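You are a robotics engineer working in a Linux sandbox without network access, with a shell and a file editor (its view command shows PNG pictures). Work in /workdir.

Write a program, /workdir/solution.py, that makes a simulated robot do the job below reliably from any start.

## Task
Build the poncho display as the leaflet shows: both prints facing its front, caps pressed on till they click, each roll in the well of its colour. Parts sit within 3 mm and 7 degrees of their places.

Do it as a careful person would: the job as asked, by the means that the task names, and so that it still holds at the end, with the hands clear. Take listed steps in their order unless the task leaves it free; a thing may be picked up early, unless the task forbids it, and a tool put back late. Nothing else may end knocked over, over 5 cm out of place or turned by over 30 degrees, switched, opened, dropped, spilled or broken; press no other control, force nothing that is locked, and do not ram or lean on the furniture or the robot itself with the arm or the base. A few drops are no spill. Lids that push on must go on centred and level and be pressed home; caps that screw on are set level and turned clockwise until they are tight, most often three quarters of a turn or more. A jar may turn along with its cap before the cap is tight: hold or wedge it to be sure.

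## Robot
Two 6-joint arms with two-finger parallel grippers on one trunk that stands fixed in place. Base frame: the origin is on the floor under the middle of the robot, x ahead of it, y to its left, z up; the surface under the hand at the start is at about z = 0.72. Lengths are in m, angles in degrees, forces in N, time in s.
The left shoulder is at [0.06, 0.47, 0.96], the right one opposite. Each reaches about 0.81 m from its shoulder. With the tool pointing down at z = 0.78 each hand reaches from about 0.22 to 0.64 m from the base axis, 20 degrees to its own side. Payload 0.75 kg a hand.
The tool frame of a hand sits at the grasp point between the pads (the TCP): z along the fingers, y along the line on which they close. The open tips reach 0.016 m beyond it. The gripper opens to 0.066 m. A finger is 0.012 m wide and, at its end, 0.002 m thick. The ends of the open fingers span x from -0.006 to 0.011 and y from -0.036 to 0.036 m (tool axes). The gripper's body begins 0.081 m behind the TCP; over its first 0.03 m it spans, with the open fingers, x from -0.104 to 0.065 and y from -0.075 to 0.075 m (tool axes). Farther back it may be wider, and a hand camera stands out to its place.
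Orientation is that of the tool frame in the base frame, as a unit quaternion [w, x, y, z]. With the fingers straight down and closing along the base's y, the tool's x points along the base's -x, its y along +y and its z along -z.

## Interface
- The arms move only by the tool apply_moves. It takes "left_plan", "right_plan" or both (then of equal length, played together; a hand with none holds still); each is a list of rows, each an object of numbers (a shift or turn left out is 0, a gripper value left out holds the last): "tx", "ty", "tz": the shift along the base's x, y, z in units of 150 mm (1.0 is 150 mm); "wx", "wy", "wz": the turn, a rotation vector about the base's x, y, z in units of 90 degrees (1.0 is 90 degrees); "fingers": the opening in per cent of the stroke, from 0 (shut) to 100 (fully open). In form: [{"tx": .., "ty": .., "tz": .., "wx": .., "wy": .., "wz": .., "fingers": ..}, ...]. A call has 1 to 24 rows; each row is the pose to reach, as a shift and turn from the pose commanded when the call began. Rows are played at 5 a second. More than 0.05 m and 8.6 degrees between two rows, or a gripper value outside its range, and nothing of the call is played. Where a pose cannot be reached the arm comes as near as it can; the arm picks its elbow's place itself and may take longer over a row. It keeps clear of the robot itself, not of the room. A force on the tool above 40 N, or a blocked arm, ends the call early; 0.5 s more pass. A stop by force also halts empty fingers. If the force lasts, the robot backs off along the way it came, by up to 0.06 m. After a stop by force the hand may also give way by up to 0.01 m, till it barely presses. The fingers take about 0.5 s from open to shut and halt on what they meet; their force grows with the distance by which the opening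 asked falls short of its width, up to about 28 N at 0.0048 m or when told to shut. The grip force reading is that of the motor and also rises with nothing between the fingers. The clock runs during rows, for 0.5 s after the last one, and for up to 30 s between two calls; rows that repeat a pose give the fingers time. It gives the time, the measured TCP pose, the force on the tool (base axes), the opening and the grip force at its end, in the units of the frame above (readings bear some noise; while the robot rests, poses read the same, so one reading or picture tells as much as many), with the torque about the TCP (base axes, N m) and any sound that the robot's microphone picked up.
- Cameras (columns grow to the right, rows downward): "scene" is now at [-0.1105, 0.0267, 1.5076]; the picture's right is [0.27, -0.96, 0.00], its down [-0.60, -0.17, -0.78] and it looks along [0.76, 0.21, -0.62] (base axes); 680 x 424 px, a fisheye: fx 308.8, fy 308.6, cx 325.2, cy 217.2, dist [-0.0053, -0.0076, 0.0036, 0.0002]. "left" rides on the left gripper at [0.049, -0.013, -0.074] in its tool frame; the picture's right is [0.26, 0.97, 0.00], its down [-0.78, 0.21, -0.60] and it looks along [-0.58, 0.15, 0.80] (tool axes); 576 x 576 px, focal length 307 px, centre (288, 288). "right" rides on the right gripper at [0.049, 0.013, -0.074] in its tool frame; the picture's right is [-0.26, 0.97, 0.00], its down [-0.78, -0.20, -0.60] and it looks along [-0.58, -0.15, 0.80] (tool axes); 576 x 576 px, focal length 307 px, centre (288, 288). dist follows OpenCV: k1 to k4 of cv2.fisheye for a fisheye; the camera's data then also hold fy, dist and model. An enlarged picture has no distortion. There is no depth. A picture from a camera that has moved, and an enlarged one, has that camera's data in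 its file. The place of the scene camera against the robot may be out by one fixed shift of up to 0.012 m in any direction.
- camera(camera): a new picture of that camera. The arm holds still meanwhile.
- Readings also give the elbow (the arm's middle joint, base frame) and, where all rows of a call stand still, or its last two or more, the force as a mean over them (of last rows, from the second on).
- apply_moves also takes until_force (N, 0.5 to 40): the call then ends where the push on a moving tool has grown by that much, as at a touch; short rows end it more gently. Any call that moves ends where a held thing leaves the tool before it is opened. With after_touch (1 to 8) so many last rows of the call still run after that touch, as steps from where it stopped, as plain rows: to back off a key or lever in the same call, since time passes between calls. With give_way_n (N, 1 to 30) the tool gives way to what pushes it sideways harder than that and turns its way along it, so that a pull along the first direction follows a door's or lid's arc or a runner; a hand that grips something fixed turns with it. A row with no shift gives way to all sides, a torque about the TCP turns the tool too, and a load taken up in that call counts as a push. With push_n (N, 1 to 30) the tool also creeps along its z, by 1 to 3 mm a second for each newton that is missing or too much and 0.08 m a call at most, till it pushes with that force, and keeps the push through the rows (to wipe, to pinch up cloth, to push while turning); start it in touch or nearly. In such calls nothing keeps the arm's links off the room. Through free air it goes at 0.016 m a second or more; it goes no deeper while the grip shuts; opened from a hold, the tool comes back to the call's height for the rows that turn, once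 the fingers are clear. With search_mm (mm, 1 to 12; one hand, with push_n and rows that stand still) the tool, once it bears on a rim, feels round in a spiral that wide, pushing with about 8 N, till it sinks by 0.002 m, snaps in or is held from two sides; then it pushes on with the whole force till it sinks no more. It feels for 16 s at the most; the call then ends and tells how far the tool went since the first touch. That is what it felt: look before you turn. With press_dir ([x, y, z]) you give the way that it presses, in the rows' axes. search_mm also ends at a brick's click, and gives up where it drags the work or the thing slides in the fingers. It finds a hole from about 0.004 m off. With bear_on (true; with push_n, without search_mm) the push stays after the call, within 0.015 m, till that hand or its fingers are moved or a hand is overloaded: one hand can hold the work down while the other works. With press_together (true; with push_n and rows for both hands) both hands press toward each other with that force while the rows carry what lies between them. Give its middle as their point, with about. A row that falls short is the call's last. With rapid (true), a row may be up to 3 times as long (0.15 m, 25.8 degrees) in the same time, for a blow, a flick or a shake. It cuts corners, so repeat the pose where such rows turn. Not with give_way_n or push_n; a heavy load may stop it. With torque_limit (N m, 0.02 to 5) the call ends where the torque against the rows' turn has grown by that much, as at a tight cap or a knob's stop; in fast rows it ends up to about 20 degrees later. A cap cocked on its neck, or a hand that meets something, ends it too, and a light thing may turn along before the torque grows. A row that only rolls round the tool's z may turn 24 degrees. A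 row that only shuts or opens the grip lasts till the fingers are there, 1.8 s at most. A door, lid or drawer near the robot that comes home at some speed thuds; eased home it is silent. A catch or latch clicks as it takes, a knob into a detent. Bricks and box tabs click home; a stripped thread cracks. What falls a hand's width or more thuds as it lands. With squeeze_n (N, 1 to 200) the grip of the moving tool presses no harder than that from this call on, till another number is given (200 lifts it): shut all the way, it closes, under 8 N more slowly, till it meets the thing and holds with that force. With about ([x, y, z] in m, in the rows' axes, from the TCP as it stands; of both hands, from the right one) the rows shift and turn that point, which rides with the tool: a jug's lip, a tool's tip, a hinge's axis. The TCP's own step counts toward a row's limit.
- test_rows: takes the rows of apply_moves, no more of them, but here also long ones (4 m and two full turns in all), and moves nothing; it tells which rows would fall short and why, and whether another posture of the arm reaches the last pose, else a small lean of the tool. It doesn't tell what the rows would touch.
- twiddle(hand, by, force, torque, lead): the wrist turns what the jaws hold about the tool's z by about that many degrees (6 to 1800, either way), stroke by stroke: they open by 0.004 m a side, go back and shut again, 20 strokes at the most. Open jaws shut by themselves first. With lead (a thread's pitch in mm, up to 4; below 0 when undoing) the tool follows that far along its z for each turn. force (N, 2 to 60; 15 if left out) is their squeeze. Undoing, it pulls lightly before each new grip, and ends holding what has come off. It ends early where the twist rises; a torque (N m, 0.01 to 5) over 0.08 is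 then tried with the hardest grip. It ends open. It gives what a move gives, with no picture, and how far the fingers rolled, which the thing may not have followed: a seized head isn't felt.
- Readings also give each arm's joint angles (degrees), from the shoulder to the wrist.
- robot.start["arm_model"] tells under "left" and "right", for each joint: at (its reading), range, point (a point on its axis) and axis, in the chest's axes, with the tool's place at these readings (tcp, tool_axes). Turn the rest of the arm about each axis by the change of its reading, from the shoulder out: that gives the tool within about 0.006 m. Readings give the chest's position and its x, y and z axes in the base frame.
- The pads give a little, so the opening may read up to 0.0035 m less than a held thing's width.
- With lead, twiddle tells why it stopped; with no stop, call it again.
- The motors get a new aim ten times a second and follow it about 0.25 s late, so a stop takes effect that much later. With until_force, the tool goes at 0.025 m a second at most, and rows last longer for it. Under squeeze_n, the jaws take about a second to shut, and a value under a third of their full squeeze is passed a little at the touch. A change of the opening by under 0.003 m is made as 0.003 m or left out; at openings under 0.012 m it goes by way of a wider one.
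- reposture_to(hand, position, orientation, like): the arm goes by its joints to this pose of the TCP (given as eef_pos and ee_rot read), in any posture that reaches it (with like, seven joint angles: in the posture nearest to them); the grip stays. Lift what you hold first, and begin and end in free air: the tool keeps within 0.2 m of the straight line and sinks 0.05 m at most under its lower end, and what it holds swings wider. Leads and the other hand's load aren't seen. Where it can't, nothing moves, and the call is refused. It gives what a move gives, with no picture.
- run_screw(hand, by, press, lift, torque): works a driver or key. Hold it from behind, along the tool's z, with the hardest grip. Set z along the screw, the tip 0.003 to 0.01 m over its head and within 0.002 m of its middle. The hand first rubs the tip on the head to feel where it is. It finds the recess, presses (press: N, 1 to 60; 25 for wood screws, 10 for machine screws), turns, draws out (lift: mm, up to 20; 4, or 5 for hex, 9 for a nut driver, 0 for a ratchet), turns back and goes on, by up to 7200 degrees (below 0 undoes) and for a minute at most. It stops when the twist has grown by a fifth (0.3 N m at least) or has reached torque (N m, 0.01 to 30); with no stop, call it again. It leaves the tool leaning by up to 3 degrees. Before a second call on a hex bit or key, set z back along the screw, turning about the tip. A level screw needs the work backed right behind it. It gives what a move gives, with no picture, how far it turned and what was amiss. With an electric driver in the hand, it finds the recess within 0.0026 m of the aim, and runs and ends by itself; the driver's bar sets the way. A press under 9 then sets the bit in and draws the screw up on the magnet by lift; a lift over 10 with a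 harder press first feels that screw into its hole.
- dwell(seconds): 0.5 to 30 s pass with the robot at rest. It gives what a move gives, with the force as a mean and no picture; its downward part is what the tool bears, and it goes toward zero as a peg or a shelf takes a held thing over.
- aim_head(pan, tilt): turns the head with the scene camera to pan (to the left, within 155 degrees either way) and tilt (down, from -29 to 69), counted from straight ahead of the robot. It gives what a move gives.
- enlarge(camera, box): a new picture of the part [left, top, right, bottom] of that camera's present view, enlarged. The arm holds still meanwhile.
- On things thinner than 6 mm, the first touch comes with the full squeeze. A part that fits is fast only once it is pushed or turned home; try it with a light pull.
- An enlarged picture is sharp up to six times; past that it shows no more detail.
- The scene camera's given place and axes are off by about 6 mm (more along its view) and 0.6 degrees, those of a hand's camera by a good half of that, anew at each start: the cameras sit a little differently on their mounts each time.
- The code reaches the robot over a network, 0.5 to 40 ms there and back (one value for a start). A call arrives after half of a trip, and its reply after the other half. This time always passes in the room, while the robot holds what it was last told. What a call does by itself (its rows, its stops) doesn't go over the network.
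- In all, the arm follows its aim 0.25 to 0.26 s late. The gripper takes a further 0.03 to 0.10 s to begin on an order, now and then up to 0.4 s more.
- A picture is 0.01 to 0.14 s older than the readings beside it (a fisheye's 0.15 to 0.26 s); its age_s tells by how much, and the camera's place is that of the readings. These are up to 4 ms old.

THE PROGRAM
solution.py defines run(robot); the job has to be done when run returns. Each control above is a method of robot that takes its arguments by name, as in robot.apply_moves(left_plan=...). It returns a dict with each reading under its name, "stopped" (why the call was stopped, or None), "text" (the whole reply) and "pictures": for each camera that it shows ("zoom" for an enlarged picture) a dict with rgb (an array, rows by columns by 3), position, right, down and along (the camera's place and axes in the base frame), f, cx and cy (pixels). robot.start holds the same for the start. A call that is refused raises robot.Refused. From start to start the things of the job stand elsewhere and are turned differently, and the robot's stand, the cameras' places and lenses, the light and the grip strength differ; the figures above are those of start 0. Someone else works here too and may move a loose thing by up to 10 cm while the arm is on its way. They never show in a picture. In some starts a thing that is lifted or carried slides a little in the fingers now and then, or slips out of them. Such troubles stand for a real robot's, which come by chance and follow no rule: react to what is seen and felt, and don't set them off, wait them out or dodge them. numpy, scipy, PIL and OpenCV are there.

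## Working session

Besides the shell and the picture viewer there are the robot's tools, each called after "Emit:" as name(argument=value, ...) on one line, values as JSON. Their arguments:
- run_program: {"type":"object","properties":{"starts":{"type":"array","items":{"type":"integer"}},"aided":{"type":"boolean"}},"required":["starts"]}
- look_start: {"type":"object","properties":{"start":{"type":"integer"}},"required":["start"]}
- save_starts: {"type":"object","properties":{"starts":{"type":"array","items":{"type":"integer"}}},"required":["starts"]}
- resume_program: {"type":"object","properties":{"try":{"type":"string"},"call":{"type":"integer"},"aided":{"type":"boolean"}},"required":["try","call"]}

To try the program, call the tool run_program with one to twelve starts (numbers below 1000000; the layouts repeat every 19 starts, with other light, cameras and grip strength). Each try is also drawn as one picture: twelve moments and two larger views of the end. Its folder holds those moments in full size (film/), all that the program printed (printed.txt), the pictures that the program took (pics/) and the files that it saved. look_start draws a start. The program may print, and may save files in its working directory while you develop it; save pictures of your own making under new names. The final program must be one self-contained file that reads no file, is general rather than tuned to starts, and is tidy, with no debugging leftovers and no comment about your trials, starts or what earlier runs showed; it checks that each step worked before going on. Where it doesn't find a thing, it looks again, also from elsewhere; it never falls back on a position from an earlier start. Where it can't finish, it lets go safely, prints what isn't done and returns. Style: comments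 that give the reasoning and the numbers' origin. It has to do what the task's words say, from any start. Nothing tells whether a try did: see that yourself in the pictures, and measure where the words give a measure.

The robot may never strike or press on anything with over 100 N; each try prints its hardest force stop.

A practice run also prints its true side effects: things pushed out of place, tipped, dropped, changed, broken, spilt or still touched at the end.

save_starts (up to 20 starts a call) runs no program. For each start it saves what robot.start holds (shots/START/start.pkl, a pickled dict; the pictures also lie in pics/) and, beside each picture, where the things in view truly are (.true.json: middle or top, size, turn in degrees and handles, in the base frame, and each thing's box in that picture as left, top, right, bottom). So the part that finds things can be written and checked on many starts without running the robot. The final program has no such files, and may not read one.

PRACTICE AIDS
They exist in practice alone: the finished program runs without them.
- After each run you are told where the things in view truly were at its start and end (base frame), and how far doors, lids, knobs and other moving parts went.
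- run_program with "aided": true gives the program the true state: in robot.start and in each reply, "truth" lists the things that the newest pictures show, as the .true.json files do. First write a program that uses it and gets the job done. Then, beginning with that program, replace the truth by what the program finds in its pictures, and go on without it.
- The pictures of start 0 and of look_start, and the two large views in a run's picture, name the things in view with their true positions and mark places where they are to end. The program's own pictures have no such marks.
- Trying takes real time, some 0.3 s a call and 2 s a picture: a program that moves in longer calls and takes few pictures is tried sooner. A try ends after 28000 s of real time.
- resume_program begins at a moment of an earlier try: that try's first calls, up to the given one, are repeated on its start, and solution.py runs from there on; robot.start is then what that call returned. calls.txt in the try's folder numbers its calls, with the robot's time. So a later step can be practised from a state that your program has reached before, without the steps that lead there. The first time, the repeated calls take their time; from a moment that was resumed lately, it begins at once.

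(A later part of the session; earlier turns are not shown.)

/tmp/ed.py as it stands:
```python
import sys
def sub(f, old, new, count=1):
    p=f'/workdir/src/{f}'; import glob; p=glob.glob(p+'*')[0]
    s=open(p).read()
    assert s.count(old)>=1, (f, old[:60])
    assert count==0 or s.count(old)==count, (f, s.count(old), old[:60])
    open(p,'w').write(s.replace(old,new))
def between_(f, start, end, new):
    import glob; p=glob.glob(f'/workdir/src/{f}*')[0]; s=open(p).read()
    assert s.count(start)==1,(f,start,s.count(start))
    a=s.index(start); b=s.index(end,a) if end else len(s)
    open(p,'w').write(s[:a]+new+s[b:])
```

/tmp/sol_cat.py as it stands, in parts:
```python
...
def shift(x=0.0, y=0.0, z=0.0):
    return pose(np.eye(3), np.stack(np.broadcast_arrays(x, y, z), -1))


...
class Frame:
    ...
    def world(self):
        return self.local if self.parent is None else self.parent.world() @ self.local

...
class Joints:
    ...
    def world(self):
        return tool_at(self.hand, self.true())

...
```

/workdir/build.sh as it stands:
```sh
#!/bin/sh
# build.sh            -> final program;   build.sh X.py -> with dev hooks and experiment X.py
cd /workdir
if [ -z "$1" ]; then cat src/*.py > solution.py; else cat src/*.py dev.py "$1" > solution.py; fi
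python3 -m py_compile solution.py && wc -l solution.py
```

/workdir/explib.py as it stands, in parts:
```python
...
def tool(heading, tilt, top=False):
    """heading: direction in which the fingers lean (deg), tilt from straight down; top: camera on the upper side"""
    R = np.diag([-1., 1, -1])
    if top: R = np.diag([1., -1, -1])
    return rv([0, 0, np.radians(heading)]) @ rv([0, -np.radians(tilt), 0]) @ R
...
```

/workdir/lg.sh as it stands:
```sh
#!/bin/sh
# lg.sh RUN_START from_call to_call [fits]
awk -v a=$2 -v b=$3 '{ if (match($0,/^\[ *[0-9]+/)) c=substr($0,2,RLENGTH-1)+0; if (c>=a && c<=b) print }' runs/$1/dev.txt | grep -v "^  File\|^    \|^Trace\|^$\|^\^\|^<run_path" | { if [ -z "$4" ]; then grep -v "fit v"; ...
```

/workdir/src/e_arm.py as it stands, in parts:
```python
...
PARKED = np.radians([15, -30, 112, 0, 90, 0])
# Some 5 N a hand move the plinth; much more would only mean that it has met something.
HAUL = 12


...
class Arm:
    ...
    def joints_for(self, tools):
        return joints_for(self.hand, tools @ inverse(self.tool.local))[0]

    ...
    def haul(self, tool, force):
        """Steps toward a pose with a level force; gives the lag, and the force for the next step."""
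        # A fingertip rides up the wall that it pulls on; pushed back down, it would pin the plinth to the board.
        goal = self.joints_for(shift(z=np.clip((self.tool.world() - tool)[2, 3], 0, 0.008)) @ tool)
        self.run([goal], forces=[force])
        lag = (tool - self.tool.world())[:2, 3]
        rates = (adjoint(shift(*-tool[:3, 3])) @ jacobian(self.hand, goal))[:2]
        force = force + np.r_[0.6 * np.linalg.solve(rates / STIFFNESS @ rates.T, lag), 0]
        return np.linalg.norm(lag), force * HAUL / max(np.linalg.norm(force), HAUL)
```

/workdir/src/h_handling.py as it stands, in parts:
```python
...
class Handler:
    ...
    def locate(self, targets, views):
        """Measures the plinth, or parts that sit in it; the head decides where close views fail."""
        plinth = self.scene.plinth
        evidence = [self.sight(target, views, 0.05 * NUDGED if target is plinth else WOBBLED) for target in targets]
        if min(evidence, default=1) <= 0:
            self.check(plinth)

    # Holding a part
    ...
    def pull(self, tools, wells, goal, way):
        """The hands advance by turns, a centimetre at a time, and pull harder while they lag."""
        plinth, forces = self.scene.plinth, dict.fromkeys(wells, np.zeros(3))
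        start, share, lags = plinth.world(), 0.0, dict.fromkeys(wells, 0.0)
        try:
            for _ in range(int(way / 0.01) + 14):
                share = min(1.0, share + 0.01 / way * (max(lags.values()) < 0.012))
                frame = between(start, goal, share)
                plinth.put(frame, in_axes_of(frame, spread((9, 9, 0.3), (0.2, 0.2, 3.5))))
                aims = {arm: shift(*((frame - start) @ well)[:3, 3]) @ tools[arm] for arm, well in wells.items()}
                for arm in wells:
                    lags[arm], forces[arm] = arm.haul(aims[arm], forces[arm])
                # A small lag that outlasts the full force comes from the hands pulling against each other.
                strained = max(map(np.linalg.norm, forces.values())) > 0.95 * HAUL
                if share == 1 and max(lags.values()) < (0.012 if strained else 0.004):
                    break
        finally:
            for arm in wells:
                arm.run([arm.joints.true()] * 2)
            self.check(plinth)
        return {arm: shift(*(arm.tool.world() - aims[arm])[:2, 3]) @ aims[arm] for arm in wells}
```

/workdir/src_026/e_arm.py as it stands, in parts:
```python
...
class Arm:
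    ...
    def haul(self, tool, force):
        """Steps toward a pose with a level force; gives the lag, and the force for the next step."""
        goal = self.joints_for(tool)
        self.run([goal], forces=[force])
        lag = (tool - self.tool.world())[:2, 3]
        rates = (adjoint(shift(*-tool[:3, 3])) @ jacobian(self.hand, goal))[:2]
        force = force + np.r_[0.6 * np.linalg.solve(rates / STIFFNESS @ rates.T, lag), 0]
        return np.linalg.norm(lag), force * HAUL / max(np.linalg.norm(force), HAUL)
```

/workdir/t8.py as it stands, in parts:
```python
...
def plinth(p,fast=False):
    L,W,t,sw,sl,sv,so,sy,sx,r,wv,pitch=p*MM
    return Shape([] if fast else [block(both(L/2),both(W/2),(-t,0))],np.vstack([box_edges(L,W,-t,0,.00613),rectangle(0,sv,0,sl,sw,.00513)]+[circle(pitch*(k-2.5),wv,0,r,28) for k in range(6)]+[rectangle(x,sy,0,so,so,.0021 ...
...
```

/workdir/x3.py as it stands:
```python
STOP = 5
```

Emit:
run_program(starts=[270,245,232,265], aided=true)

```text
start 270: the program ran to its end; ended at 147 s after 123 calls; force stops 0; side effects: none; picture: runs/028_start270/film.png
truly, at the start (base frame, m): display plinth middle [0.543, -0.042, 0.749], turned -90.0 degrees; display sign middle [0.499, -0.262, 0.797], turned -180.0 degrees; shelf strip middle [0.378, -0.043, 0.749], turned -90.0 degrees; grooved post middle [0.575, -0.342, 0.812], turned -180.0 degrees; grooved post middle [0.49, -0.342, 0.812], turned -180.0 degrees; red poncho roll middle [0.392, 0.197, 0.776], turned -90.0 degrees; orange poncho roll middle [0.572, 0.198, 0.776], turned -90.0 degrees; yellow poncho roll middle [0.482, 0.198, 0.776], turned -90.0 degrees; green poncho roll middle [0.391, 0.287, 0.776], turned -90.0 degrees; blue poncho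 roll middle [0.571, 0.288, 0.776], turned -90.0 degrees; purple poncho roll middle [0.481, 0.288, 0.776], turned -90.0 degrees; drop cap middle [0.394, -0.327, 0.746], turned 90.0 degrees; drop cap middle [0.395, -0.397, 0.746], turned 90.0 degrees; grey parts board middle [0.493, -0.042, 0.733], turned -90.0 degrees; poncho display leaflet middle [0.797, 0.05, 0.853], turned -96.0 degrees
truly, at the end (base frame, m): display plinth middle [0.489, -0.011, 0.749], turned -90.0 degrees; display sign middle [0.499, -0.262, 0.797], turned -180.0 degrees; shelf strip middle [0.377, -0.042, 0.749], turned -90.0 degrees; grooved post middle [0.574, -0.341, 0.812], turned -180.0 degrees; grooved post middle [0.489, -0.342, 0.812], turned -180.0 degrees; red poncho roll middle [0.391, 0.198, 0.776], turned -90.0 degrees; orange poncho roll middle [0.571, 0.199, 0.776], turned -90.0 degrees; yellow poncho roll middle [0.481, 0.198, 0.776], turned -90.0 degrees; green poncho roll middle [0.391, 0.288, 0.776], turned -90.0 degrees; blue poncho roll middle [0.571, 0.289, 0.776], turned -90.0 degrees; purple poncho roll middle [0.481, 0.288, 0.776], turned -90.0 degrees; drop cap middle [0.394, -0.327, 0.746], turned 90.0 degrees; drop cap middle [0.394, -0.397, 0.746], turned 90.0 degrees; grey parts board middle [0.492, -0.042, 0.733], turned -90.0 degrees; poncho display leaflet middle [0.797, 0.05, 0.853], turned -96.0 degrees
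Not in place: sign, red roll, orange roll, yellow roll, green roll, blue roll, purple roll, strip, post, post, cap, cap

start 245: the program ran to its end; ended at 133 s after 108 calls; force stops 0; side effects: none; picture: runs/028_start245/film.png
truly, at the start (base frame, m): display plinth middle [0.489, -0.006, 0.749], turned 109.0 degrees; display sign middle [0.395, -0.22, 0.797], turned 179.0 degrees; shelf strip middle [0.277, 0.001, 0.749], turned -91.0 degrees; grooved post middle [0.469, -0.301, 0.812], turned 179.0 degrees; grooved post middle [0.384, -0.3, 0.812], turned 179.0 degrees; red poncho roll middle [0.295, 0.241, 0.776], turned -91.0 degrees; orange poncho roll middle [0.475, 0.239, 0.776], turned -91.0 degrees; yellow poncho roll middle [0.385, 0.24, 0.776], turned -91.0 degrees; green poncho roll middle [0.295, 0.331, 0.776], turned -91.0 degrees; blue poncho roll middle [0.475, 0.329, 0.776], turned -91.0 degrees; purple poncho roll middle [0.385, 0.33, 0.776], turned -91.0 degrees; drop cap middle [0.289, -0.253, 0.746], turned -174.0 degrees; drop cap middle [0.269, -0.353, 0.746], turned 30.0 degrees; grey parts board middle [0.392, 0.0, 0.733], turned -91.0 degrees
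truly, at the end (base frame, m): display plinth middle [0.43, -0.005, 0.749], turned 90.0 degrees; display sign middle [0.394, -0.22, 0.797], turned 179.0 degrees; shelf strip middle [0.277, 0.001, 0.749], turned -91.0 degrees; grooved post middle [0.468, -0.301, 0.812], turned 179.0 degrees; grooved post middle [0.383, -0.3, 0.812], turned 179.0 degrees; red poncho roll middle [0.294, 0.241, 0.776], turned -91.0 degrees; orange poncho roll middle [0.474, 0.239, 0.776], turned -91.0 degrees; yellow poncho roll middle [0.384, 0.24, 0.776], turned -91.0 degrees; green poncho roll middle [0.295, 0.331, 0.776], turned -91.0 degrees; blue poncho roll middle [0.475, 0.329, 0.776], turned -91.0 degrees; purple poncho roll middle [0.385, 0.33, 0.776], turned -91.0 degrees; drop cap middle [0.289, -0.253, 0.746], turned -174.0 degrees; drop cap middle [0.269, -0.353, 0.746], turned 30.0 degrees; grey parts board middle [0.392, 0.0, 0.733], turned -91.0 degrees; poncho display leaflet middle [0.731, 0.032, 0.853], turned -90.0 degrees
Not in place: sign, red roll, orange roll, yellow roll, green roll, blue roll, purple roll, strip, post, post, cap, cap

start 232: the program ran to its end; ended at 216 s after 180 calls; force stops 0; side effects: none; picture: runs/028_start232/film.png
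truly, at the start (base frame, m): display plinth middle [0.543, -0.042, 0.749], turned -90.0 degrees; display sign middle [0.499, -0.262, 0.797], turned -180.0 degrees; shelf strip middle [0.378, -0.043, 0.749], turned -90.0 degrees; grooved post middle [0.575, -0.342, 0.812], turned -180.0 degrees; grooved post middle [0.49, -0.342, 0.812], turned -180.0 degrees; red poncho roll middle [0.392, 0.197, 0.776], turned -90.0 degrees; orange poncho roll middle [0.572, 0.198, 0.776], turned -90.0 degrees; yellow poncho roll middle [0.482, 0.198, 0.776], turned -90.0 degrees; green poncho roll middle [0.391, 0.287, 0.776], turned -90.0 degrees; blue poncho roll middle [0.571, 0.288, 0.776], turned -90.0 degrees; purple poncho roll middle [0.481, 0.288, 0.776], turned -90.0 degrees; drop cap middle [0.394, -0.327, 0.746], turned 90.0 degrees; drop cap middle [0.395, -0.397, 0.746], turned 90.0 degrees; grey parts board middle [0.493, -0.042, 0.733], turned -90.0 degrees
truly, at the end (base frame, m): display plinth middle [0.493, -0.013, 0.749], turned -90.0 degrees; display sign middle [0.498, -0.261, 0.797], turned -180.0 degrees; shelf strip middle [0.377, -0.041, 0.749], turned -90.0 degrees; grooved post middle [0.574, -0.34, 0.812], turned -180.0 degrees; grooved post middle [0.489, -0.341, 0.812], turned -180.0 degrees; red poncho roll middle [0.391, 0.199, 0.776], turned -90.0 degrees; orange poncho roll middle [0.571, 0.2, 0.776], turned -90.0 degrees; yellow poncho roll middle [0.481, 0.199, 0.776], turned -90.0 degrees; green poncho roll middle [0.39, 0.289, 0.776], turned -90.0 degrees; blue poncho roll middle [0.57, 0.29, 0.776], turned -90.0 degrees; purple poncho roll middle [0.48, 0.289, 0.776], turned -90.0 degrees; drop cap middle [0.394, -0.326, 0.746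], turned 90.0 degrees; drop cap middle [0.394, -0.396, 0.746], turned 90.0 degrees; grey parts board middle [0.492, -0.041, 0.733], turned -90.0 degrees; poncho display leaflet middle [0.797, 0.05, 0.853], turned -96.0 degrees
place_plinth: stopped in row 2 (right hand): the arm was blocked (hand on something outside); the commanded pose is now the measured one
Not in place: sign, red roll, orange roll, yellow roll, green roll, blue roll, purple roll, strip, post, post, cap, cap

start 265: the program ran to its end; ended at 172 s after 137 calls; force stops 0; side effects: none; picture: runs/028_start265/film.png
truly, at the start (base frame, m): display plinth middle [0.599, -0.077, 0.749], turned -94.0 degrees; display sign middle [0.493, -0.33, 0.797], turned -180.0 degrees; shelf strip middle [0.373, -0.11, 0.749], turned -90.0 degrees; grooved post middle [0.568, -0.41, 0.812], turned -180.0 degrees; grooved post middle [0.483, -0.41, 0.812], turned -180.0 degrees; red poncho roll middle [0.388, 0.13, 0.776], turned -90.0 degrees; orange poncho roll middle [0.568, 0.13, 0.776], turned -90.0 degrees; yellow poncho roll middle [0.478, 0.13, 0.776], turned -90.0 degrees; green poncho roll middle [0.388, 0.22, 0.776], turned -90.0 degrees; blue poncho roll middle [0.568, 0.22, 0.776], turned -90.0 degrees; purple poncho roll middle [0.478, 0.22, 0.776], turned -90.0 degrees; drop cap middle [0.388, -0.395, 0.746], turned 90.0 degrees; drop cap middle [0.386, -0.454, 0.746], turned 89.0 degrees; grey parts board middle [0.488, -0.11, 0.733], turned -90.0 degrees
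truly, at the end (base frame, m): display plinth middle [0.491, -0.077, 0.749], turned -93.0 degrees; display sign middle [0.492, -0.33, 0.797], turned -180.0 degrees; shelf strip middle [0.372, -0.11, 0.749], turned -90.0 degrees; grooved post middle [0.567, -0.41, 0.812], turned -180.0 degrees; grooved post middle [0.482, -0.41, 0.812], turned -180.0 degrees; red poncho roll middle [0.387, 0.13, 0.776], turned -90.0 degrees; orange poncho roll middle [0.567, 0.13, 0.776], turned -90.0 degrees; yellow poncho roll middle [0.477, 0.13, 0.776], turned -90.0 degrees; green poncho roll middle [0.387, 0.22, 0.776], turned -90.0 degrees; blue poncho roll middle [0.567, 0.22, 0.776], turned -90.0 degrees; purple poncho roll middle [0.477, 0.22, 0.776], turned -90.0 degrees; drop cap middle [0.387, -0.395, 0.746], turned 90.0 degrees; drop cap middle [0.385, -0.454, 0.746], turned 89.0 degrees; grey parts board middle [0.487, -0.11, 0.733], turned -90.0 degrees; poncho display leaflet middle [0.836, -0.139, 0.853], turned -99.0 degrees
place_plinth: stopped in row 2 (right hand): the arm was blocked (hand on something outside); the commanded pose is now the measured one
Not in place: sign, red roll, orange roll, yellow roll, green roll, blue roll, purple roll, strip, post, post, cap, cap
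```

```bash
cd /workdir && cp final_023.py solution.py; for r in 232 265; do echo == $r; ./lg.sh 028_start$r 52 200 | grep "HAUL\|text\|BURDEN\|HOOK\|CONFIRM" | sed 's/^\[[0-9]* [0-9]*s\] //; s/HAUL //' | head -62; done
```

```text
== 232
CONFIRM plinth 109
BURDEN [0.544,-0.037] -89 5.5
BURDEN [0.488,-0.004] -89 1.4
HOOK left well -125 cost 1.0 x2 z3 lean22 head0
HOOK left well -75 cost 1.7 x2 z2 lean34 head-15
HOOK right well 125 cost 0.1 x1 z3 lean10 head45
HOOK right well 75 cost 0.5 x1 z3 lean22 head30
CONFIRM plinth 67
CONFIRM plinth 70
left lag 1.6 err [0.3 1.6 2.4] force [0. 0. 0.] F [15.4,-14.6,-5.7]
right lag 1.0 err [-0.8 0.6 0.4] force [0. 0. 0.] F [17.3,11.5,-5.9]
left lag 3.7 err [2.9 2.3 5.5] force [0.2 -0.2 0. ] F [15.2,-13.3,-6.4]
right lag 7.4 err [5.2 -5.3 2.7] force [0.1 0. 0. ] F [19.0,10.6,-6.9]
left lag 3.5 err [3.1 1.7 10.2] force [-0.2 -0.2 0. ] F [14.3,-12.6,-4.6]
right lag 11.3 err [7.1 -8.7 5.7] force [-0.5 0.1 0. ] F [13.3,5.1,-5.4]
left lag 4.2 err [4.2 -0.4 13.4] force [-0.6 -0.1 0. ] F [14.9,-13.1,-3.9]
right lag 10.9 err [6.9 -8.4 8.1] force [-1.1 0.6 0. ] F [17.6,7.5,-6.7]
left lag 3.3 err [2.4 -2.3 14.1] force [-1.5 0.4 0. ] F [6.7,-4.9,-2.9]
right lag 2.7 err [2.4 1.2 13.1] force [-1.6 1. 0. ] F [17.4,7.3,-1.8]
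left lag 4.0 err [-1. -3.8 13.3] force [-2.3 1.1 0. ] F [9.7,-7.3,-4.8]
right lag 10.8 err [-6.9 8.3 13.6] force [-2.3 0.6 0. ] F [8.2,5.7,-4.3]
left lag 4.8 err [-1. -4.7 14.1] force [-2.5 1.6 0. ] F [13.3,-13.5,-1.9]
right lag 10.4 err [-5.3 9. 13.7] force [-1.8 0. 0. ] F [5.6,4.3,13.3]
left lag 4.6 err [-0.6 -4.5 13. ] force [-2.9 2.3 0. ] F [-2.3,1.6,6.3]
right lag 10.5 err [-5.3 9.1 13.6] force [-1.8 -0.8 0. ] F [-2.9,0.0,9.4]
left lag 4.5 err [-0.7 -4.5 12.8] force [-3.3 3. 0. ] F [2.9,-2.6,5.4]
right lag 10.7 err [-5.5 9.3 13.7] force [-1.7 -1.6 0. ] F [8.3,9.4,11.4]
left lag 4.5 err [-0.7 -4.5 12.8] force [-3.6 3.7 0. ] F [9.5,-10.9,5.4]
right lag 10.7 err [-5.5 9.2 13.7] force [-1.7 -2.5 0. ] F [6.8,10.7,11.1]
left lag 4.5 err [-0.8 -4.5 12.8] force [-4. 4.4 0. ] F [13.9,-17.4,6.0]
right lag 8.7 err [-4.5 7.4 13.8] force [-1.6 -3.3 0. ] F [0.8,7.7,10.5]
left lag 4.5 err [-0.9 -4.4 12.8] force [-4.3 5. 0. ] F [8.0,-12.5,6.2]
right lag 8.4 err [-4.4 7.2 13.7] force [-1.6 -4. 0. ] F [1.9,9.3,10.7]
left lag 4.5 err [-1. -4.4 12.7] force [-4.7 5.6 0. ] F [9.6,-12.4,5.9]
right lag 4.6 err [-3.1 3.4 13.5] force [-1.5 -4.6 0. ] F [-3.8,5.8,11.9]
left lag 4.4 err [-1.1 -4.2 12.7] force [-4.9 6.3 0. ] F [16.3,-21.5,5.9]
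right lag 1.6 err [-1.4 0.9 13.7] force [-1.3 -4.8 0. ] F [-7.4,2.4,12.4]
left lag 4.2 err [-1.2 -4. 12.6] force [-5.2 6.9 0. ] F [6.9,-10.7,5.9]
right lag 2.0 err [0.6 -1.9 13.5] force [-1.1 -4.8 0. ] F [-3.6,4.4,12.6]
left lag 4.2 err [-1.5 -3.9 12.6] force [-5.4 7.4 0. ] F [14.7,-21.5,5.9]
right lag 3.1 err [1.5 -2.7 13.6] force [-1. -4.5 0. ] F [-5.5,2.9,11.9]
left lag 4.1 err [-1.7 -3.7 12.6] force [-5.6 7.9 0. ] F [12.7,-18.3,5.4]
right lag 3.3 err [1.7 -2.8 13.6] force [-1. -4.3 0. ] F [-2.0,5.6,12.7]
left lag 4.0 err [-2.1 -3.4 12.6] force [-5.6 8.3 0. ] F [5.8,-13.5,6.1]
right lag 3.2 err [1.7 -2.7 13.5] force [-1. -4. 0.] F [-5.4,2.1,13.4]
left lag 4.0 err [-2.2 -3.3 12.6] force [-5.6 8.6 0. ] F [8.9,-16.8,6.6]
right lag 3.3 err [1.9 -2.7 13.6] force [-1.1 -3.8 0. ] F [0.4,5.9,13.2]
CONFIRM plinth 56
left lag 5.7 err [1.3 -5.6 15.5] force [0. 0. 0.] F [10.9,-12.8,-4.8]
right lag 9.9 err [8.3 -5.4 13.4] force [0. 0. 0.] F [1.1,-3.0,8.9]
left lag 2.9 err [-0.2 -2.9 15.3] force [-0.9 1.1 0. ] F [9.1,-9.9,-0.6]
right lag 17.9 err [14.6 -10.4 13.5] force [-1.1 -0.1 0. ] F [11.9,2.6,8.9]
left lag 2.6 err [-0.2 -2.6 15.2] force [-1.2 1.6 0. ] F [-1.3,-0.8,10.2]
right lag 10.9 err [8.6 -6.6 13.4] force [-2.8 -0.1 0. ] F [12.0,1.7,10.1]
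left lag 1.2 err [-1. -0.5 15.3] force [-1.4 2. 0. ] F [8.1,-10.8,-0.8]
right lag 7.2 err [5.4 -4.8 12.8] force [-3.8 0. 0. ] F [10.8,1.6,5.2]
left lag 3.1 err [0.9 -3. 15.2] force [-1.3 1.9 0. ] F [7.4,-10.7,9.6]
right lag 9.0 err [7.6 -4.9 12.4] force [-4.3 0.2 0. ] F [12.8,0.5,9.3]
left lag 2.3 err [0.7 -2.2 15.1] force [-1.7 2.5 0. ] F [-3.6,2.0,9.6]
right lag 3.2 err [3.1 0.5 12.2] force [-5.2 0.2 0. ] F [11.8,0.5,8.4]
CONFIRM plinth 52
CONFIRM plinth 74
== 265
CONFIRM plinth 120
CONFIRM plinth 84
BURDEN [0.594,-0.082] -94 12.3
BURDEN [0.476,-0.081] -90 2.2
HOOK left well -125 cost inf x2 z3 lean10 head0
HOOK left well -75 cost inf x2 z3 lean10 head0
HOOK right well 125 cost 0.2 x2 z3 lean10 head30
HOOK right well 75 cost 0.9 x1 z3 lean22 head60
HOOK left well -125 cost inf x2 z3 lean10 head0
HOOK left well -75 cost inf x2 z3 lean10 head0
HOOK right well 125 cost 0.2 x2 z3 lean10 head30
HOOK right well 75 cost 0.6 x1 z3 lean22 head45
HOOK right well -25 cost 2.6 x1 z2 lean34 head45
HOOK left well 25 cost inf x2 z3 lean10 head0
HOOK right well 25 cost 1.7 x1 z3 lean22 head30
HOOK left well -25 cost inf x2 z3 lean10 head0
CONFIRM plinth 100
right lag 5.4 err [4.5 -3. 1.3] force [0. 0. 0.] F [19.1,13.2,-7.3]
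right lag 10.6 err [8.8 -5.8 4.7] force [-0.7 -0.2 0. ] F [20.4,13.2,-6.1]
right lag 10.9 err [8.1 -7.3 7.6] force [-2.1 -0.6 0. ] F [21.7,12.0,-5.6]
right lag 10.9 err [7.9 -7.5 9.7] force [-2.9 -0.5 0. ] F [22.0,11.3,-5.9]
right lag 9.1 err [6.6 -6.3 11.7] force [-3.7 -0.3 0. ] F [20.1,9.8,-4.9]
right lag 10.3 err [8.2 -6.2 11.3] force [-4.3 -0.1 0. ] F [10.6,-0.3,7.7]
right lag 10.1 err [8. -6.1 11.5] force [-5.2 -0.2 0. ] F [11.1,-0.1,6.9]
right lag 9.9 err [7.9 -5.9 11.4] force [-6.2 -0.2 0. ] F [15.3,1.8,6.3]
right lag 9.6 err [7.7 -5.8 11.5] force [-7.1 -0.3 0. ] F [20.2,3.9,6.5]
right lag 8.3 err [6.2 -5.5 11.5] force [-8.1 -0.4 0. ] F [16.9,0.2,6.6]
right lag 7.4 err [5.3 -5.1 11.3] force [-8.7 -0.2 0. ] F [16.4,-0.1,10.3]
right lag 7.3 err [5.3 -5.1 11.3] force [-9.1 -0.1 0. ] F [10.5,-5.6,9.5]
right lag 7.4 err [5.3 -5.1 11.3] force [-9.6 0.1 0. ] F [16.4,-2.9,8.7]
right lag 6.7 err [4.8 -4.7 11.3] force [-10. 0.3 0. ] F [16.8,-1.4,11.7]
right lag 5.3 err [3.6 -3.9 11.6] force [-10.4 0.5 0. ] F [9.3,-8.7,10.7]
right lag 5.0 err [3.4 -3.8 11.6] force [-10.7 0.7 0. ] F [12.2,-7.7,10.2]
text: apply_moves ['stopped in row 2 (right hand): the arm was blocked (hand on something outside); the commanded pose is now the measured one'] 
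CONFIRM plinth 70
BURDEN [0.564,-0.078] -90 8.5
BURDEN [0.476,-0.081] -90 2.2
HOOK left well -125 cost 5.2 x2 z3 lean22 head-15
HOOK left well -75 cost 4.0 x1 z2 lean34 head-45
HOOK right well 125 cost 0.1 x2 z3 lean10 head30
HOOK right well 75 cost 0.6 x0 z3 lean22 head75
CONFIRM plinth 106
CONFIRM plinth 76
left lag 5.1 err [4. 3.1 0.6] force [0. 0. 0.] F [18.7,-17.1,-7.5]
right lag 1.1 err [1. 0.3 -0.4] force [0. 0. 0.] F [18.5,9.4,-6.9]
left lag 9.6 err [8.2 4.9 3.8] force [-0.4 0. 0. ] F [19.9,-16.1,-6.0]
right lag 4.2 err [4.1 -1.2 3. ] force [-0.3 -0.2 0. ] F [18.2,9.9,-5.6]
left lag 9.8 err [8.3 5.2 7.4] force [-1.5 0.4 0. ] F [16.9,-11.9,-7.0]
right lag 3.3 err [2.4 -2.3 7. ] force [-1.3 -0.5 0. ] F [18.0,8.9,-6.1]
left lag 6.7 err [5.8 3.3 10.5] force [-2.4 0.7 0. ] F [19.8,-14.9,-6.1]
right lag 3.6 err [2.3 -2.8 9.6] force [-1.6 -0.4 0. ] F [17.8,8.7,-4.5]
left lag 3.8 err [3. 2.4 11.6] force [-3.2 0.9 0. ] F [18.4,-15.4,-4.7]
right lag 2.4 err [2. -1.3 10.5] force [-1.9 -0.3 0. ] F [15.5,7.5,-5.2]
left lag 3.4 err [2.8 1.9 13.5] force [-3.4 0.9 0. ] F [14.2,-10.4,-3.1]
right lag 1.4 err [0.6 -1.2 10.5] force [-2.2 -0.3 0. ] F [12.3,3.6,-5.7]
left lag 5.0 err [4.7 1.6 15.4] force [-3.6 0.9 0. ] F [17.0,-12.4,-3.2]
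right lag 0.0 err [-0. -0. 10.4] force [-2.3 -0.2 0. ] F [14.9,7.1,-4.2]
left lag 5.8 err [5. 3. 15.2] force [-4.4 1.3 0. ] F [15.7,-11.1,-2.8]
right lag 0.7 err [0.6 0.3 10.6] force [-2.3 -0.2 0. ] F [14.9,7.0,-3.0]
left lag 3.4 err [3.1 1.5 15.1] force [-4.9 1.3 0. ] F [15.7,-10.7,-1.6]
right lag 1.5 err [1.5 0.4 10.5] force [-2.4 -0.3 0. ] F [10.8,4.3,-4.7]
CONFIRM plinth 57
```

```bash
cd /workdir && cat > /tmp/p4.py <<'EOF'
import sys; sys.path.insert(0,'/tmp')
from ed import *
sub('e_', '''        # A fingertip rides up the wall that it pulls on; pushed back down, it would pin the plinth to the board.
        goal = self.joints_for(shift(z=np.clip((self.tool.world() - tool)[2, 3], 0, 0.008)) @ tool)
''', '''        goal = self.joints_for(tool)
''')
sub('e_', '''# Some 5 N a hand move the plinth; much more would only mean that it has met something.
HAUL = 12
''', '''# Some 3 N a hand move the plinth; much more would only mean that it has met something.
DRAG, HAUL = 3, 9
''')
sub('h_', '''        plinth, forces = self.scene.plinth, dict.fromkeys(wells, np.zeros(3))
        start, share, lags = plinth.world(), 0.0, dict.fromkeys(wells, 0.0)
''', '''        plinth = self.scene.plinth
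        start, share, lags = plinth.world(), 0.0, dict.fromkeys(wells, 0.0)
        # A hand that pulls too weakly at first rides up the wall of its well, and then pins the plinth down.
        forces = {arm: DRAG * ((goal - start) @ well)[:3, 3] * (1, 1, 0) / way for arm, well in wells.items()}
''')
EOF
python3 /tmp/p4.py && ./build.sh x3.py
```

```text
2790 solution.py
```

Emit:
run_program(starts=[270,245,232,265], aided=true)

```text
start 270: the program ran to its end; ended at 133 s after 104 calls; force stops 0; side effects: none; picture: runs/029_start270/film.png
truly, at the start (base frame, m): display plinth middle [0.543, -0.042, 0.749], turned -90.0 degrees; display sign middle [0.499, -0.262, 0.797], turned -180.0 degrees; shelf strip middle [0.378, -0.043, 0.749], turned -90.0 degrees; grooved post middle [0.575, -0.342, 0.812], turned -180.0 degrees; grooved post middle [0.49, -0.342, 0.812], turned -180.0 degrees; red poncho roll middle [0.392, 0.197, 0.776], turned -90.0 degrees; orange poncho roll middle [0.572, 0.198, 0.776], turned -90.0 degrees; yellow poncho roll middle [0.482, 0.198, 0.776], turned -90.0 degrees; green poncho roll middle [0.391, 0.287, 0.776], turned -90.0 degrees; blue poncho roll middle [0.571, 0.288, 0.776], turned -90.0 degrees; purple poncho roll middle [0.481, 0.288, 0.776], turned -90.0 degrees; drop cap middle [0.394, -0.327, 0.746], turned 90.0 degrees; drop cap middle [0.395, -0.397, 0.746], turned 90.0 degrees; grey parts board middle [0.493, -0.042, 0.733], turned -90.0 degrees; poncho display leaflet middle [0.797, 0.05, 0.853], turned -96.0 degrees
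truly, at the end (base frame, m): display plinth middle [0.492, -0.014, 0.749], turned -90.0 degrees; display sign middle [0.498, -0.261, 0.797], turned -180.0 degrees; shelf strip middle [0.377, -0.042, 0.749], turned -90.0 degrees; grooved post middle [0.574, -0.341, 0.812], turned -180.0 degrees; grooved post middle [0.489, -0.341, 0.812], turned -180.0 degrees; red poncho roll middle [0.391, 0.198, 0.776], turned -90.0 degrees; orange poncho roll middle [0.571, 0.199, 0.776], turned -90.0 degrees; yellow poncho roll middle [0.481, 0.199, 0.776], turned -90.0 degrees; green poncho roll middle [0.39, 0.288, 0.776], turned -90.0 degrees; blue poncho roll middle [0.57, 0.289, 0.776], turned -90.0 degrees; purple poncho roll middle [0.48, 0.289, 0.776], turned -90.0 degrees; drop cap middle [0.393, -0.327, 0.746], turned 90.0 degrees; drop cap middle [0.394, -0.397, 0.746], turned 90.0 degrees; grey parts board middle [0.492, -0.041, 0.733], turned -90.0 degrees; poncho display leaflet middle [0.797, 0.05, 0.853], turned -96.0 degrees
Not in place: sign, red roll, orange roll, yellow roll, green roll, blue roll, purple roll, strip, post, post, cap, cap

start 245: the program ran to its end; ended at 125 s after 101 calls; force stops 0; side effects: none; picture: runs/029_start245/film.png
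truly, at the start (base frame, m): display plinth middle [0.489, -0.006, 0.749], turned 109.0 degrees; display sign middle [0.395, -0.22, 0.797], turned 179.0 degrees; shelf strip middle [0.277, 0.001, 0.749], turned -91.0 degrees; grooved post middle [0.469, -0.301, 0.812], turned 179.0 degrees; grooved post middle [0.384, -0.3, 0.812], turned 179.0 degrees; red poncho roll middle [0.295, 0.241, 0.776], turned -91.0 degrees; orange poncho roll middle [0.475, 0.239, 0.776], turned -91.0 degrees; yellow poncho roll middle [0.385, 0.24, 0.776], turned -91.0 degrees; green poncho roll middle [0.295, 0.331, 0.776], turned -91.0 degrees; blue poncho roll middle [0.475, 0.329, 0.776], turned -91.0 degrees; purple poncho roll middle [0.385, 0.33, 0.776], turned -91.0 degrees; drop cap middle [0.289, -0.253, 0.746], turned -174.0 degrees; drop cap middle [0.269, -0.353, 0.746], turned 30.0 degrees; grey parts board middle [0.392, 0.0, 0.733], turned -91.0 degrees
truly, at the end (base frame, m): display plinth middle [0.432, -0.003, 0.749], turned 90.0 degrees; display sign middle [0.394, -0.22, 0.797], turned 179.0 degrees; shelf strip middle [0.277, 0.001, 0.749], turned -91.0 degrees; grooved post middle [0.468, -0.301, 0.812], turned 179.0 degrees; grooved post middle [0.383, -0.3, 0.812], turned 179.0 degrees; red poncho roll middle [0.294, 0.241, 0.776], turned -91.0 degrees; orange poncho roll middle [0.474, 0.239, 0.776], turned -91.0 degrees; yellow poncho roll middle [0.384, 0.24, 0.776], turned -91.0 degrees; green poncho roll middle [0.295, 0.331, 0.776], turned -91.0 degrees; blue poncho roll middle [0.475, 0.329, 0.776], turned -91.0 degrees; purple poncho roll middle [0.385, 0.33, 0.776], turned -91.0 degrees; drop cap middle [0.289, -0.253, 0.746], turned -174.0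 degrees; drop cap middle [0.269, -0.353, 0.746], turned 30.0 degrees; grey parts board middle [0.392, 0.0, 0.733], turned -91.0 degrees; poncho display leaflet middle [0.731, 0.032, 0.853], turned -90.0 degrees
Not in place: sign, red roll, orange roll, yellow roll, green roll, blue roll, purple roll, strip, post, post, cap, cap

start 232: the program ran to its end; ended at 138 s after 102 calls; force stops 0; side effects: none; picture: runs/029_start232/film.png
truly, at the start (base frame, m): display plinth middle [0.543, -0.042, 0.749], turned -90.0 degrees; display sign middle [0.499, -0.262, 0.797], turned -180.0 degrees; shelf strip middle [0.378, -0.043, 0.749], turned -90.0 degrees; grooved post middle [0.575, -0.342, 0.812], turned -180.0 degrees; grooved post middle [0.49, -0.342, 0.812], turned -180.0 degrees; red poncho roll middle [0.392, 0.197, 0.776], turned -90.0 degrees; orange poncho roll middle [0.572, 0.198, 0.776], turned -90.0 degrees; yellow poncho roll middle [0.482, 0.198, 0.776], turned -90.0 degrees; green poncho roll middle [0.391, 0.287, 0.776], turned -90.0 degrees; blue poncho roll middle [0.571, 0.288, 0.776], turned -90.0 degrees; purple poncho roll middle [0.481, 0.288, 0.776], turned -90.0 degrees; drop cap middle [0.394, -0.327, 0.746], turned 90.0 degrees; drop cap middle [0.395, -0.397, 0.746], turned 90.0 degrees; grey parts board middle [0.493, -0.042, 0.733], turned -90.0 degrees
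truly, at the end (base frame, m): display plinth middle [0.491, -0.011, 0.749], turned -89.0 degrees; display sign middle [0.498, -0.261, 0.797], turned -180.0 degrees; shelf strip middle [0.377, -0.042, 0.749], turned -90.0 degrees; grooved post middle [0.574, -0.341, 0.812], turned -180.0 degrees; grooved post middle [0.489, -0.341, 0.812], turned -180.0 degrees; red poncho roll middle [0.391, 0.198, 0.776], turned -90.0 degrees; orange poncho roll middle [0.571, 0.199, 0.776], turned -90.0 degrees; yellow poncho roll middle [0.481, 0.199, 0.776], turned -90.0 degrees; green poncho roll middle [0.39, 0.288, 0.776], turned -90.0 degrees; blue poncho roll middle [0.57, 0.289, 0.776], turned -90.0 degrees; purple poncho roll middle [0.48, 0.289, 0.776], turned -90.0 degrees; drop cap middle [0.394, -0.327, 0.746], turned 90.0 degrees; drop cap middle [0.394, -0.397, 0.746], turned 90.0 degrees; grey parts board middle [0.492, -0.041, 0.733], turned -90.0 degrees; poncho display leaflet middle [0.797, 0.05, 0.853], turned -96.0 degrees
Not in place: sign, red roll, orange roll, yellow roll, green roll, blue roll, purple roll, strip, post, post, cap, cap

start 265: the program ran to its end; ended at 155 s after 119 calls; force stops 0; side effects: none; picture: runs/029_start265/film.png
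truly, at the start (base frame, m): display plinth middle [0.599, -0.077, 0.749], turned -94.0 degrees; display sign middle [0.493, -0.33, 0.797], turned -180.0 degrees; shelf strip middle [0.373, -0.11, 0.749], turned -90.0 degrees; grooved post middle [0.568, -0.41, 0.812], turned -180.0 degrees; grooved post middle [0.483, -0.41, 0.812], turned -180.0 degrees; red poncho roll middle [0.388, 0.13, 0.776], turned -90.0 degrees; orange poncho roll middle [0.568, 0.13, 0.776], turned -90.0 degrees; yellow poncho roll middle [0.478, 0.13, 0.776], turned -90.0 degrees; green poncho roll middle [0.388, 0.22, 0.776], turned -90.0 degrees; blue poncho roll middle [0.568, 0.22, 0.776], turned -90.0 degrees; purple poncho roll middle [0.478, 0.22, 0.776], turned -90.0 degrees; drop cap middle [0.388, -0.395, 0.746], turned 90.0 degrees; drop cap middle [0.386, -0.454, 0.746], turned 89.0 degrees; grey parts board middle [0.488, -0.11, 0.733], turned -90.0 degrees
truly, at the end (base frame, m): display plinth middle [0.483, -0.078, 0.749], turned -91.0 degrees; display sign middle [0.492, -0.33, 0.797], turned -180.0 degrees; shelf strip middle [0.372, -0.11, 0.749], turned -90.0 degrees; grooved post middle [0.567, -0.41, 0.812], turned -180.0 degrees; grooved post middle [0.482, -0.41, 0.812], turned -180.0 degrees; red poncho roll middle [0.387, 0.13, 0.776], turned -90.0 degrees; orange poncho roll middle [0.567, 0.13, 0.776], turned -90.0 degrees; yellow poncho roll middle [0.477, 0.13, 0.776], turned -90.0 degrees; green poncho roll middle [0.387, 0.22, 0.776], turned -90.0 degrees; blue poncho roll middle [0.567, 0.22, 0.776], turned -90.0 degrees; purple poncho roll middle [0.477, 0.22, 0.776], turned -90.0 degrees; drop cap middle [0.387, -0.395, 0.746], turned 90.0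 degrees; drop cap middle [0.385, -0.454, 0.746], turned 89.0 degrees; grey parts board middle [0.487, -0.11, 0.733], turned -90.0 degrees; poncho display leaflet middle [0.836, -0.139, 0.853], turned -99.0 degrees
Not in place: sign, red roll, orange roll, yellow roll, green roll, blue roll, purple roll, strip, post, post, cap, cap
```

```bash
cd /workdir && cat build.sh && cat x3.py && ls runs | tail -5 && ./lg.sh 029_start265 52 200 | head -80
```

```text
#!/bin/sh
# build.sh            -> final program;   build.sh X.py -> with dev hooks and experiment X.py
cd /workdir
if [ -z "$1" ]; then cat src/*.py > solution.py; else cat src/*.py dev.py "$1" > solution.py; fi
python3 -m py_compile solution.py && wc -l solution.py
STOP = 5
028_start270
029_start232
029_start245
029_start265
029_start270
[52 73s] CONFIRM plinth 120
[54 80s] r move 6.6s to [0.462,-0.062,0.933] err [0.2 -0.4 -0.5] w=66.1 F=[-4.0,-6.7,-0.1]
[56 80s] CONFIRM plinth 83
[56 80s] CHECKPOINT step4 cpu 21
[56 80s] STEP 5 place_plinth []
[57 80s] LEG strip cost 1.9 right home [x0 z33 lean44 head180 rolled]
[57 80s] BURDEN [0.594,-0.082] -94 12.3
[57 80s] LEG strip cost 1.7 right home [x0 z33 lean0 head0]
[57 80s] BURDEN [0.476,-0.081] -90 2.2
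[57 80s] HOOK left well -125 cost inf x2 z3 lean10 head0
[57 80s] HOOK left well -75 cost inf x2 z3 lean10 head0
[57 80s] HOOK right well 125 cost 0.2 x2 z3 lean10 head30
[57 80s] HOOK right well 75 cost 0.9 x1 z3 lean22 head60
[57 80s] HOOK left well -125 cost inf x2 z3 lean10 head0
[57 80s] HOOK left well -75 cost inf x2 z3 lean10 head0
[57 80s] HOOK right well 125 cost 0.2 x2 z3 lean10 head30
[57 80s] HOOK right well 75 cost 0.6 x1 z3 lean22 head45
[57 80s] HOOK right well -25 cost 2.6 x1 z2 lean34 head45
[57 80s] HOOK left well 25 cost inf x2 z3 lean10 head0
[57 80s] HOOK right well 25 cost 1.7 x1 z3 lean22 head30
[57 80s] HOOK left well -25 cost inf x2 z3 lean10 head0
[58 85s] r move 5.6s to [0.565,-0.075,0.812] err [0.2 0.2 0.2] w=0.0 F=[1.9,2.8,4.2]
[60 85s] CONFIRM plinth 99
[61 88s] r move 2.7s to [0.586,-0.055,0.771] err [-0.2 -1.3 0.3] w=0.0 F=[-15.3,-12.0,4.3]
[62 89s] HAUL right lag 2.4 err [2.3 -0.6 2.8] force [-3. -0. 0.] F [22.3,13.0,-6.3]
[63 90s] HAUL right lag 4.1 err [3.7 -1.8 4.6] force [-3.5 -0.3 0. ] F [21.7,11.8,-4.7]
[64 91s] HAUL right lag 4.4 err [3.8 -2.3 5.8] force [-4.2 -0.6 0. ] F [21.8,11.1,-3.1]
[65 92s] HAUL right lag 5.2 err [4.7 -2.3 6.8] force [-4.8 -0.8 0. ] F [18.6,8.7,-3.5]
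[66 93s] HAUL right lag 3.7 err [3.3 -1.6 7.6] force [-5.7 -1.2 0. ] F [19.1,9.9,-2.4]
[67 94s] HAUL right lag 4.9 err [4.7 -1.5 7.3] force [-6.2 -1.4 0. ] F [12.8,2.2,10.4]
[68 95s] HAUL right lag 4.8 err [4.5 -1.4 7.3] force [-7.2 -1.9 0. ] F [9.3,-1.2,11.2]
[69 96s] HAUL right lag 4.8 err [4.6 -1.4 7.3] force [-8.1 -2.3 0. ] F [13.1,2.5,10.2]
[71 97s] CONFIRM plinth 67
[72 98s] HAUL right lag 5.8 err [5.8 -0. 8.3] force [-3. -0.3 0. ] F [18.4,10.9,-2.4]
[73 99s] HAUL right lag 7.1 err [7.1 -0.6 9.2] force [-4.4 -1.3 0. ] F [18.6,10.5,-3.5]
[74 100s] HAUL right lag 6.9 err [6.9 -0.5 8.9] force [-6.1 -2.3 0. ] F [11.8,4.0,9.9]
[75 101s] HAUL right lag 6.8 err [6.8 -0.6 8.9] force [-7.7 -3.3 0. ] F [14.5,5.2,9.2]
[77 102s] CONFIRM plinth 67
[78 105s] r move 2.9s to [0.516,-0.073,0.838] err [0.8 -0.3 -1.6] w=0.0 F=[1.3,1.8,-7.7]
[79 105s] CONFIRM plinth 86
[79 105s] LEG strip cost 1.7 right home [x0 z33 lean44 head180 rolled]
[79 105s] BURDEN [0.554,-0.081] -89 7.5
[79 105s] LEG strip cost 1.8 right home [x0 z33 lean0 head0]
[79 105s] BURDEN [0.476,-0.08] -90 2.2
[79 105s] HOOK left well -125 cost 3.3 x2 z3 lean22 head-15
[79 105s] HOOK left well -75 cost 3.3 x1 z2 lean34 head-45
[79 105s] HOOK right well 125 cost 0.1 x2 z3 lean10 head0
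[79 105s] HOOK right well 75 cost 0.4 x2 z3 lean10 head30
[80 110s] r move 5.2s to [0.279,-0.411,1.094] err [-0.2 -0.9 -0.1] w=0.0 F=[8.5,1.9,4.4]
[81 115s] l move 4.8s to [0.523,0.049,0.818] err [0.2 -0.1 0.6] w=0.0 F=[-12.9,13.3,1.7]
[83 115s] CONFIRM plinth 74
[84 117s] l move 2.4s to [0.542,0.043,0.771] err [0.3 -0.8 0.5] w=0.0 F=[-15.4,14.6,3.2]
[85 122s] r move 4.2s to [0.538,-0.206,0.822] err [0.2 -0.7 -1. ] w=0.0 F=[-12.9,-7.3,2.2]
[87 122s] CONFIRM plinth 78
[88 124s] r move 2.4s to [0.546,-0.206,0.773] err [-1.3 -0.1 -0.6] w=0.0 F=[-12.2,-6.6,4.1]
[89 125s] HAUL left lag 5.0 err [-4.8 -1.3 -1.5] force [-2.8 0. 0. ] F [20.4,-16.6,-6.6]
[90 126s] HAUL right lag 6.1 err [-6. 1.1 -2.7] force [-3. 0. -0.] F [19.6,8.9,-6.6]
[91 127s] HAUL left lag 4.0 err [-2.7 -2.9 1.1] force [-1.9 -0.5 0. ] F [19.9,-16.1,-5.9]
[92 128s] HAUL right lag 3.3 err [-2.3 2.4 0.3] force [-1.6 0.5 0. ] F [18.2,9.4,-7.0]
[93 129s] HAUL left lag 3.0 err [-0.3 -2.9 3.5] force [-1.7 -0.4 0. ] F [18.3,-16.0,-5.0]
[94 130s] HAUL right lag 2.7 err [0.6 2.6 2.9] force [-1.2 0.5 0. ] F [16.1,8.0,-5.5]
[95 130s] HAUL left lag 2.7 err [-0.7 -2.6 5.1] force [-2.1 0.2 0. ] F [17.7,-15.2,-3.8]
[96 131s] HAUL right lag 2.2 err [0.8 2. 4. ] force [-1.7 0.1 0. ] F [18.0,8.9,-3.7]
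[97 132s] HAUL left lag 2.1 err [1.2 -1.8 6.7] force [-2.4 0.6 0. ] F [16.3,-13.5,-5.2]
[98 133s] HAUL right lag 1.9 err [1.7 0.9 3.2] force [-2.1 -0.3 0. ] F [14.5,8.3,-5.1]
[99 134s] HAUL left lag 1.6 err [1.4 -0.9 6.9] force [-2.9 1.2 0. ] F [16.7,-13.4,-2.4]
[100 135s] HAUL right lag 2.9 err [2.9 -0.4 4.2] force [-2.6 -0.6 0. ] F [17.6,8.3,-2.8]
[101 136s] HAUL left lag 3.2 err [3.2 -0.2 7.7] force [-3.3 1.5 0. ] F [16.5,-13.9,-1.2]
[102 137s] HAUL right lag 1.5 err [0.8 -1.2 3.1] force [-3.2 -0.8 0. ] F [13.3,5.5,-3.1]
[103 138s] HAUL left lag 1.6 err [1.6 0.1 7.9] force [-4. 2.1 0. ] F [14.1,-13.0,-0.8]
[104 139s] HAUL right lag 0.7 err [-0.5 -0.4 2.1] force [-3.3 -0.8 0. ] F [16.1,8.8,-3.9]
[105 140s] HAUL left lag 1.3 err [1.1 -0.7 8. ] force [-4.3 2.3 0. ] F [-2.0,7.9,12.6]
[106 141s] HAUL right lag 0.5 err [0.4 -0.3 1.6] force [-3.2 -0.6 0. ] F [11.8,5.4,7.8]
[109 143s] CONFIRM plinth 65
[110 144s] HAUL left lag 3.4 err [3.1 -1.5 7.8] force [-3. 0.5 0. ] F [14.0,-11.1,-2.9]
[111 145s] HAUL right lag 2.5 err [1.9 -1.7 1.9] force [-2.3 0.5 0. ] F [15.5,6.1,-4.5]
[112 146s] HAUL left lag 3.6 err [3.2 -1.5 8.6] force [-3.8 1.3 0. ] F [15.4,-12.9,0.2]
[113 147s] HAUL right lag 1.3 err [1.3 0. 3.3] force [-2.5 0.6 0. ] F [16.6,5.8,-3.9]
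[116 150s] CONFIRM plinth 66
[117 152s] l move 3.0s to [0.442,0.048,0.843] err [-1.1 1. -0.5] w=0.0 F=[1.2,0.1,-7.2]
```

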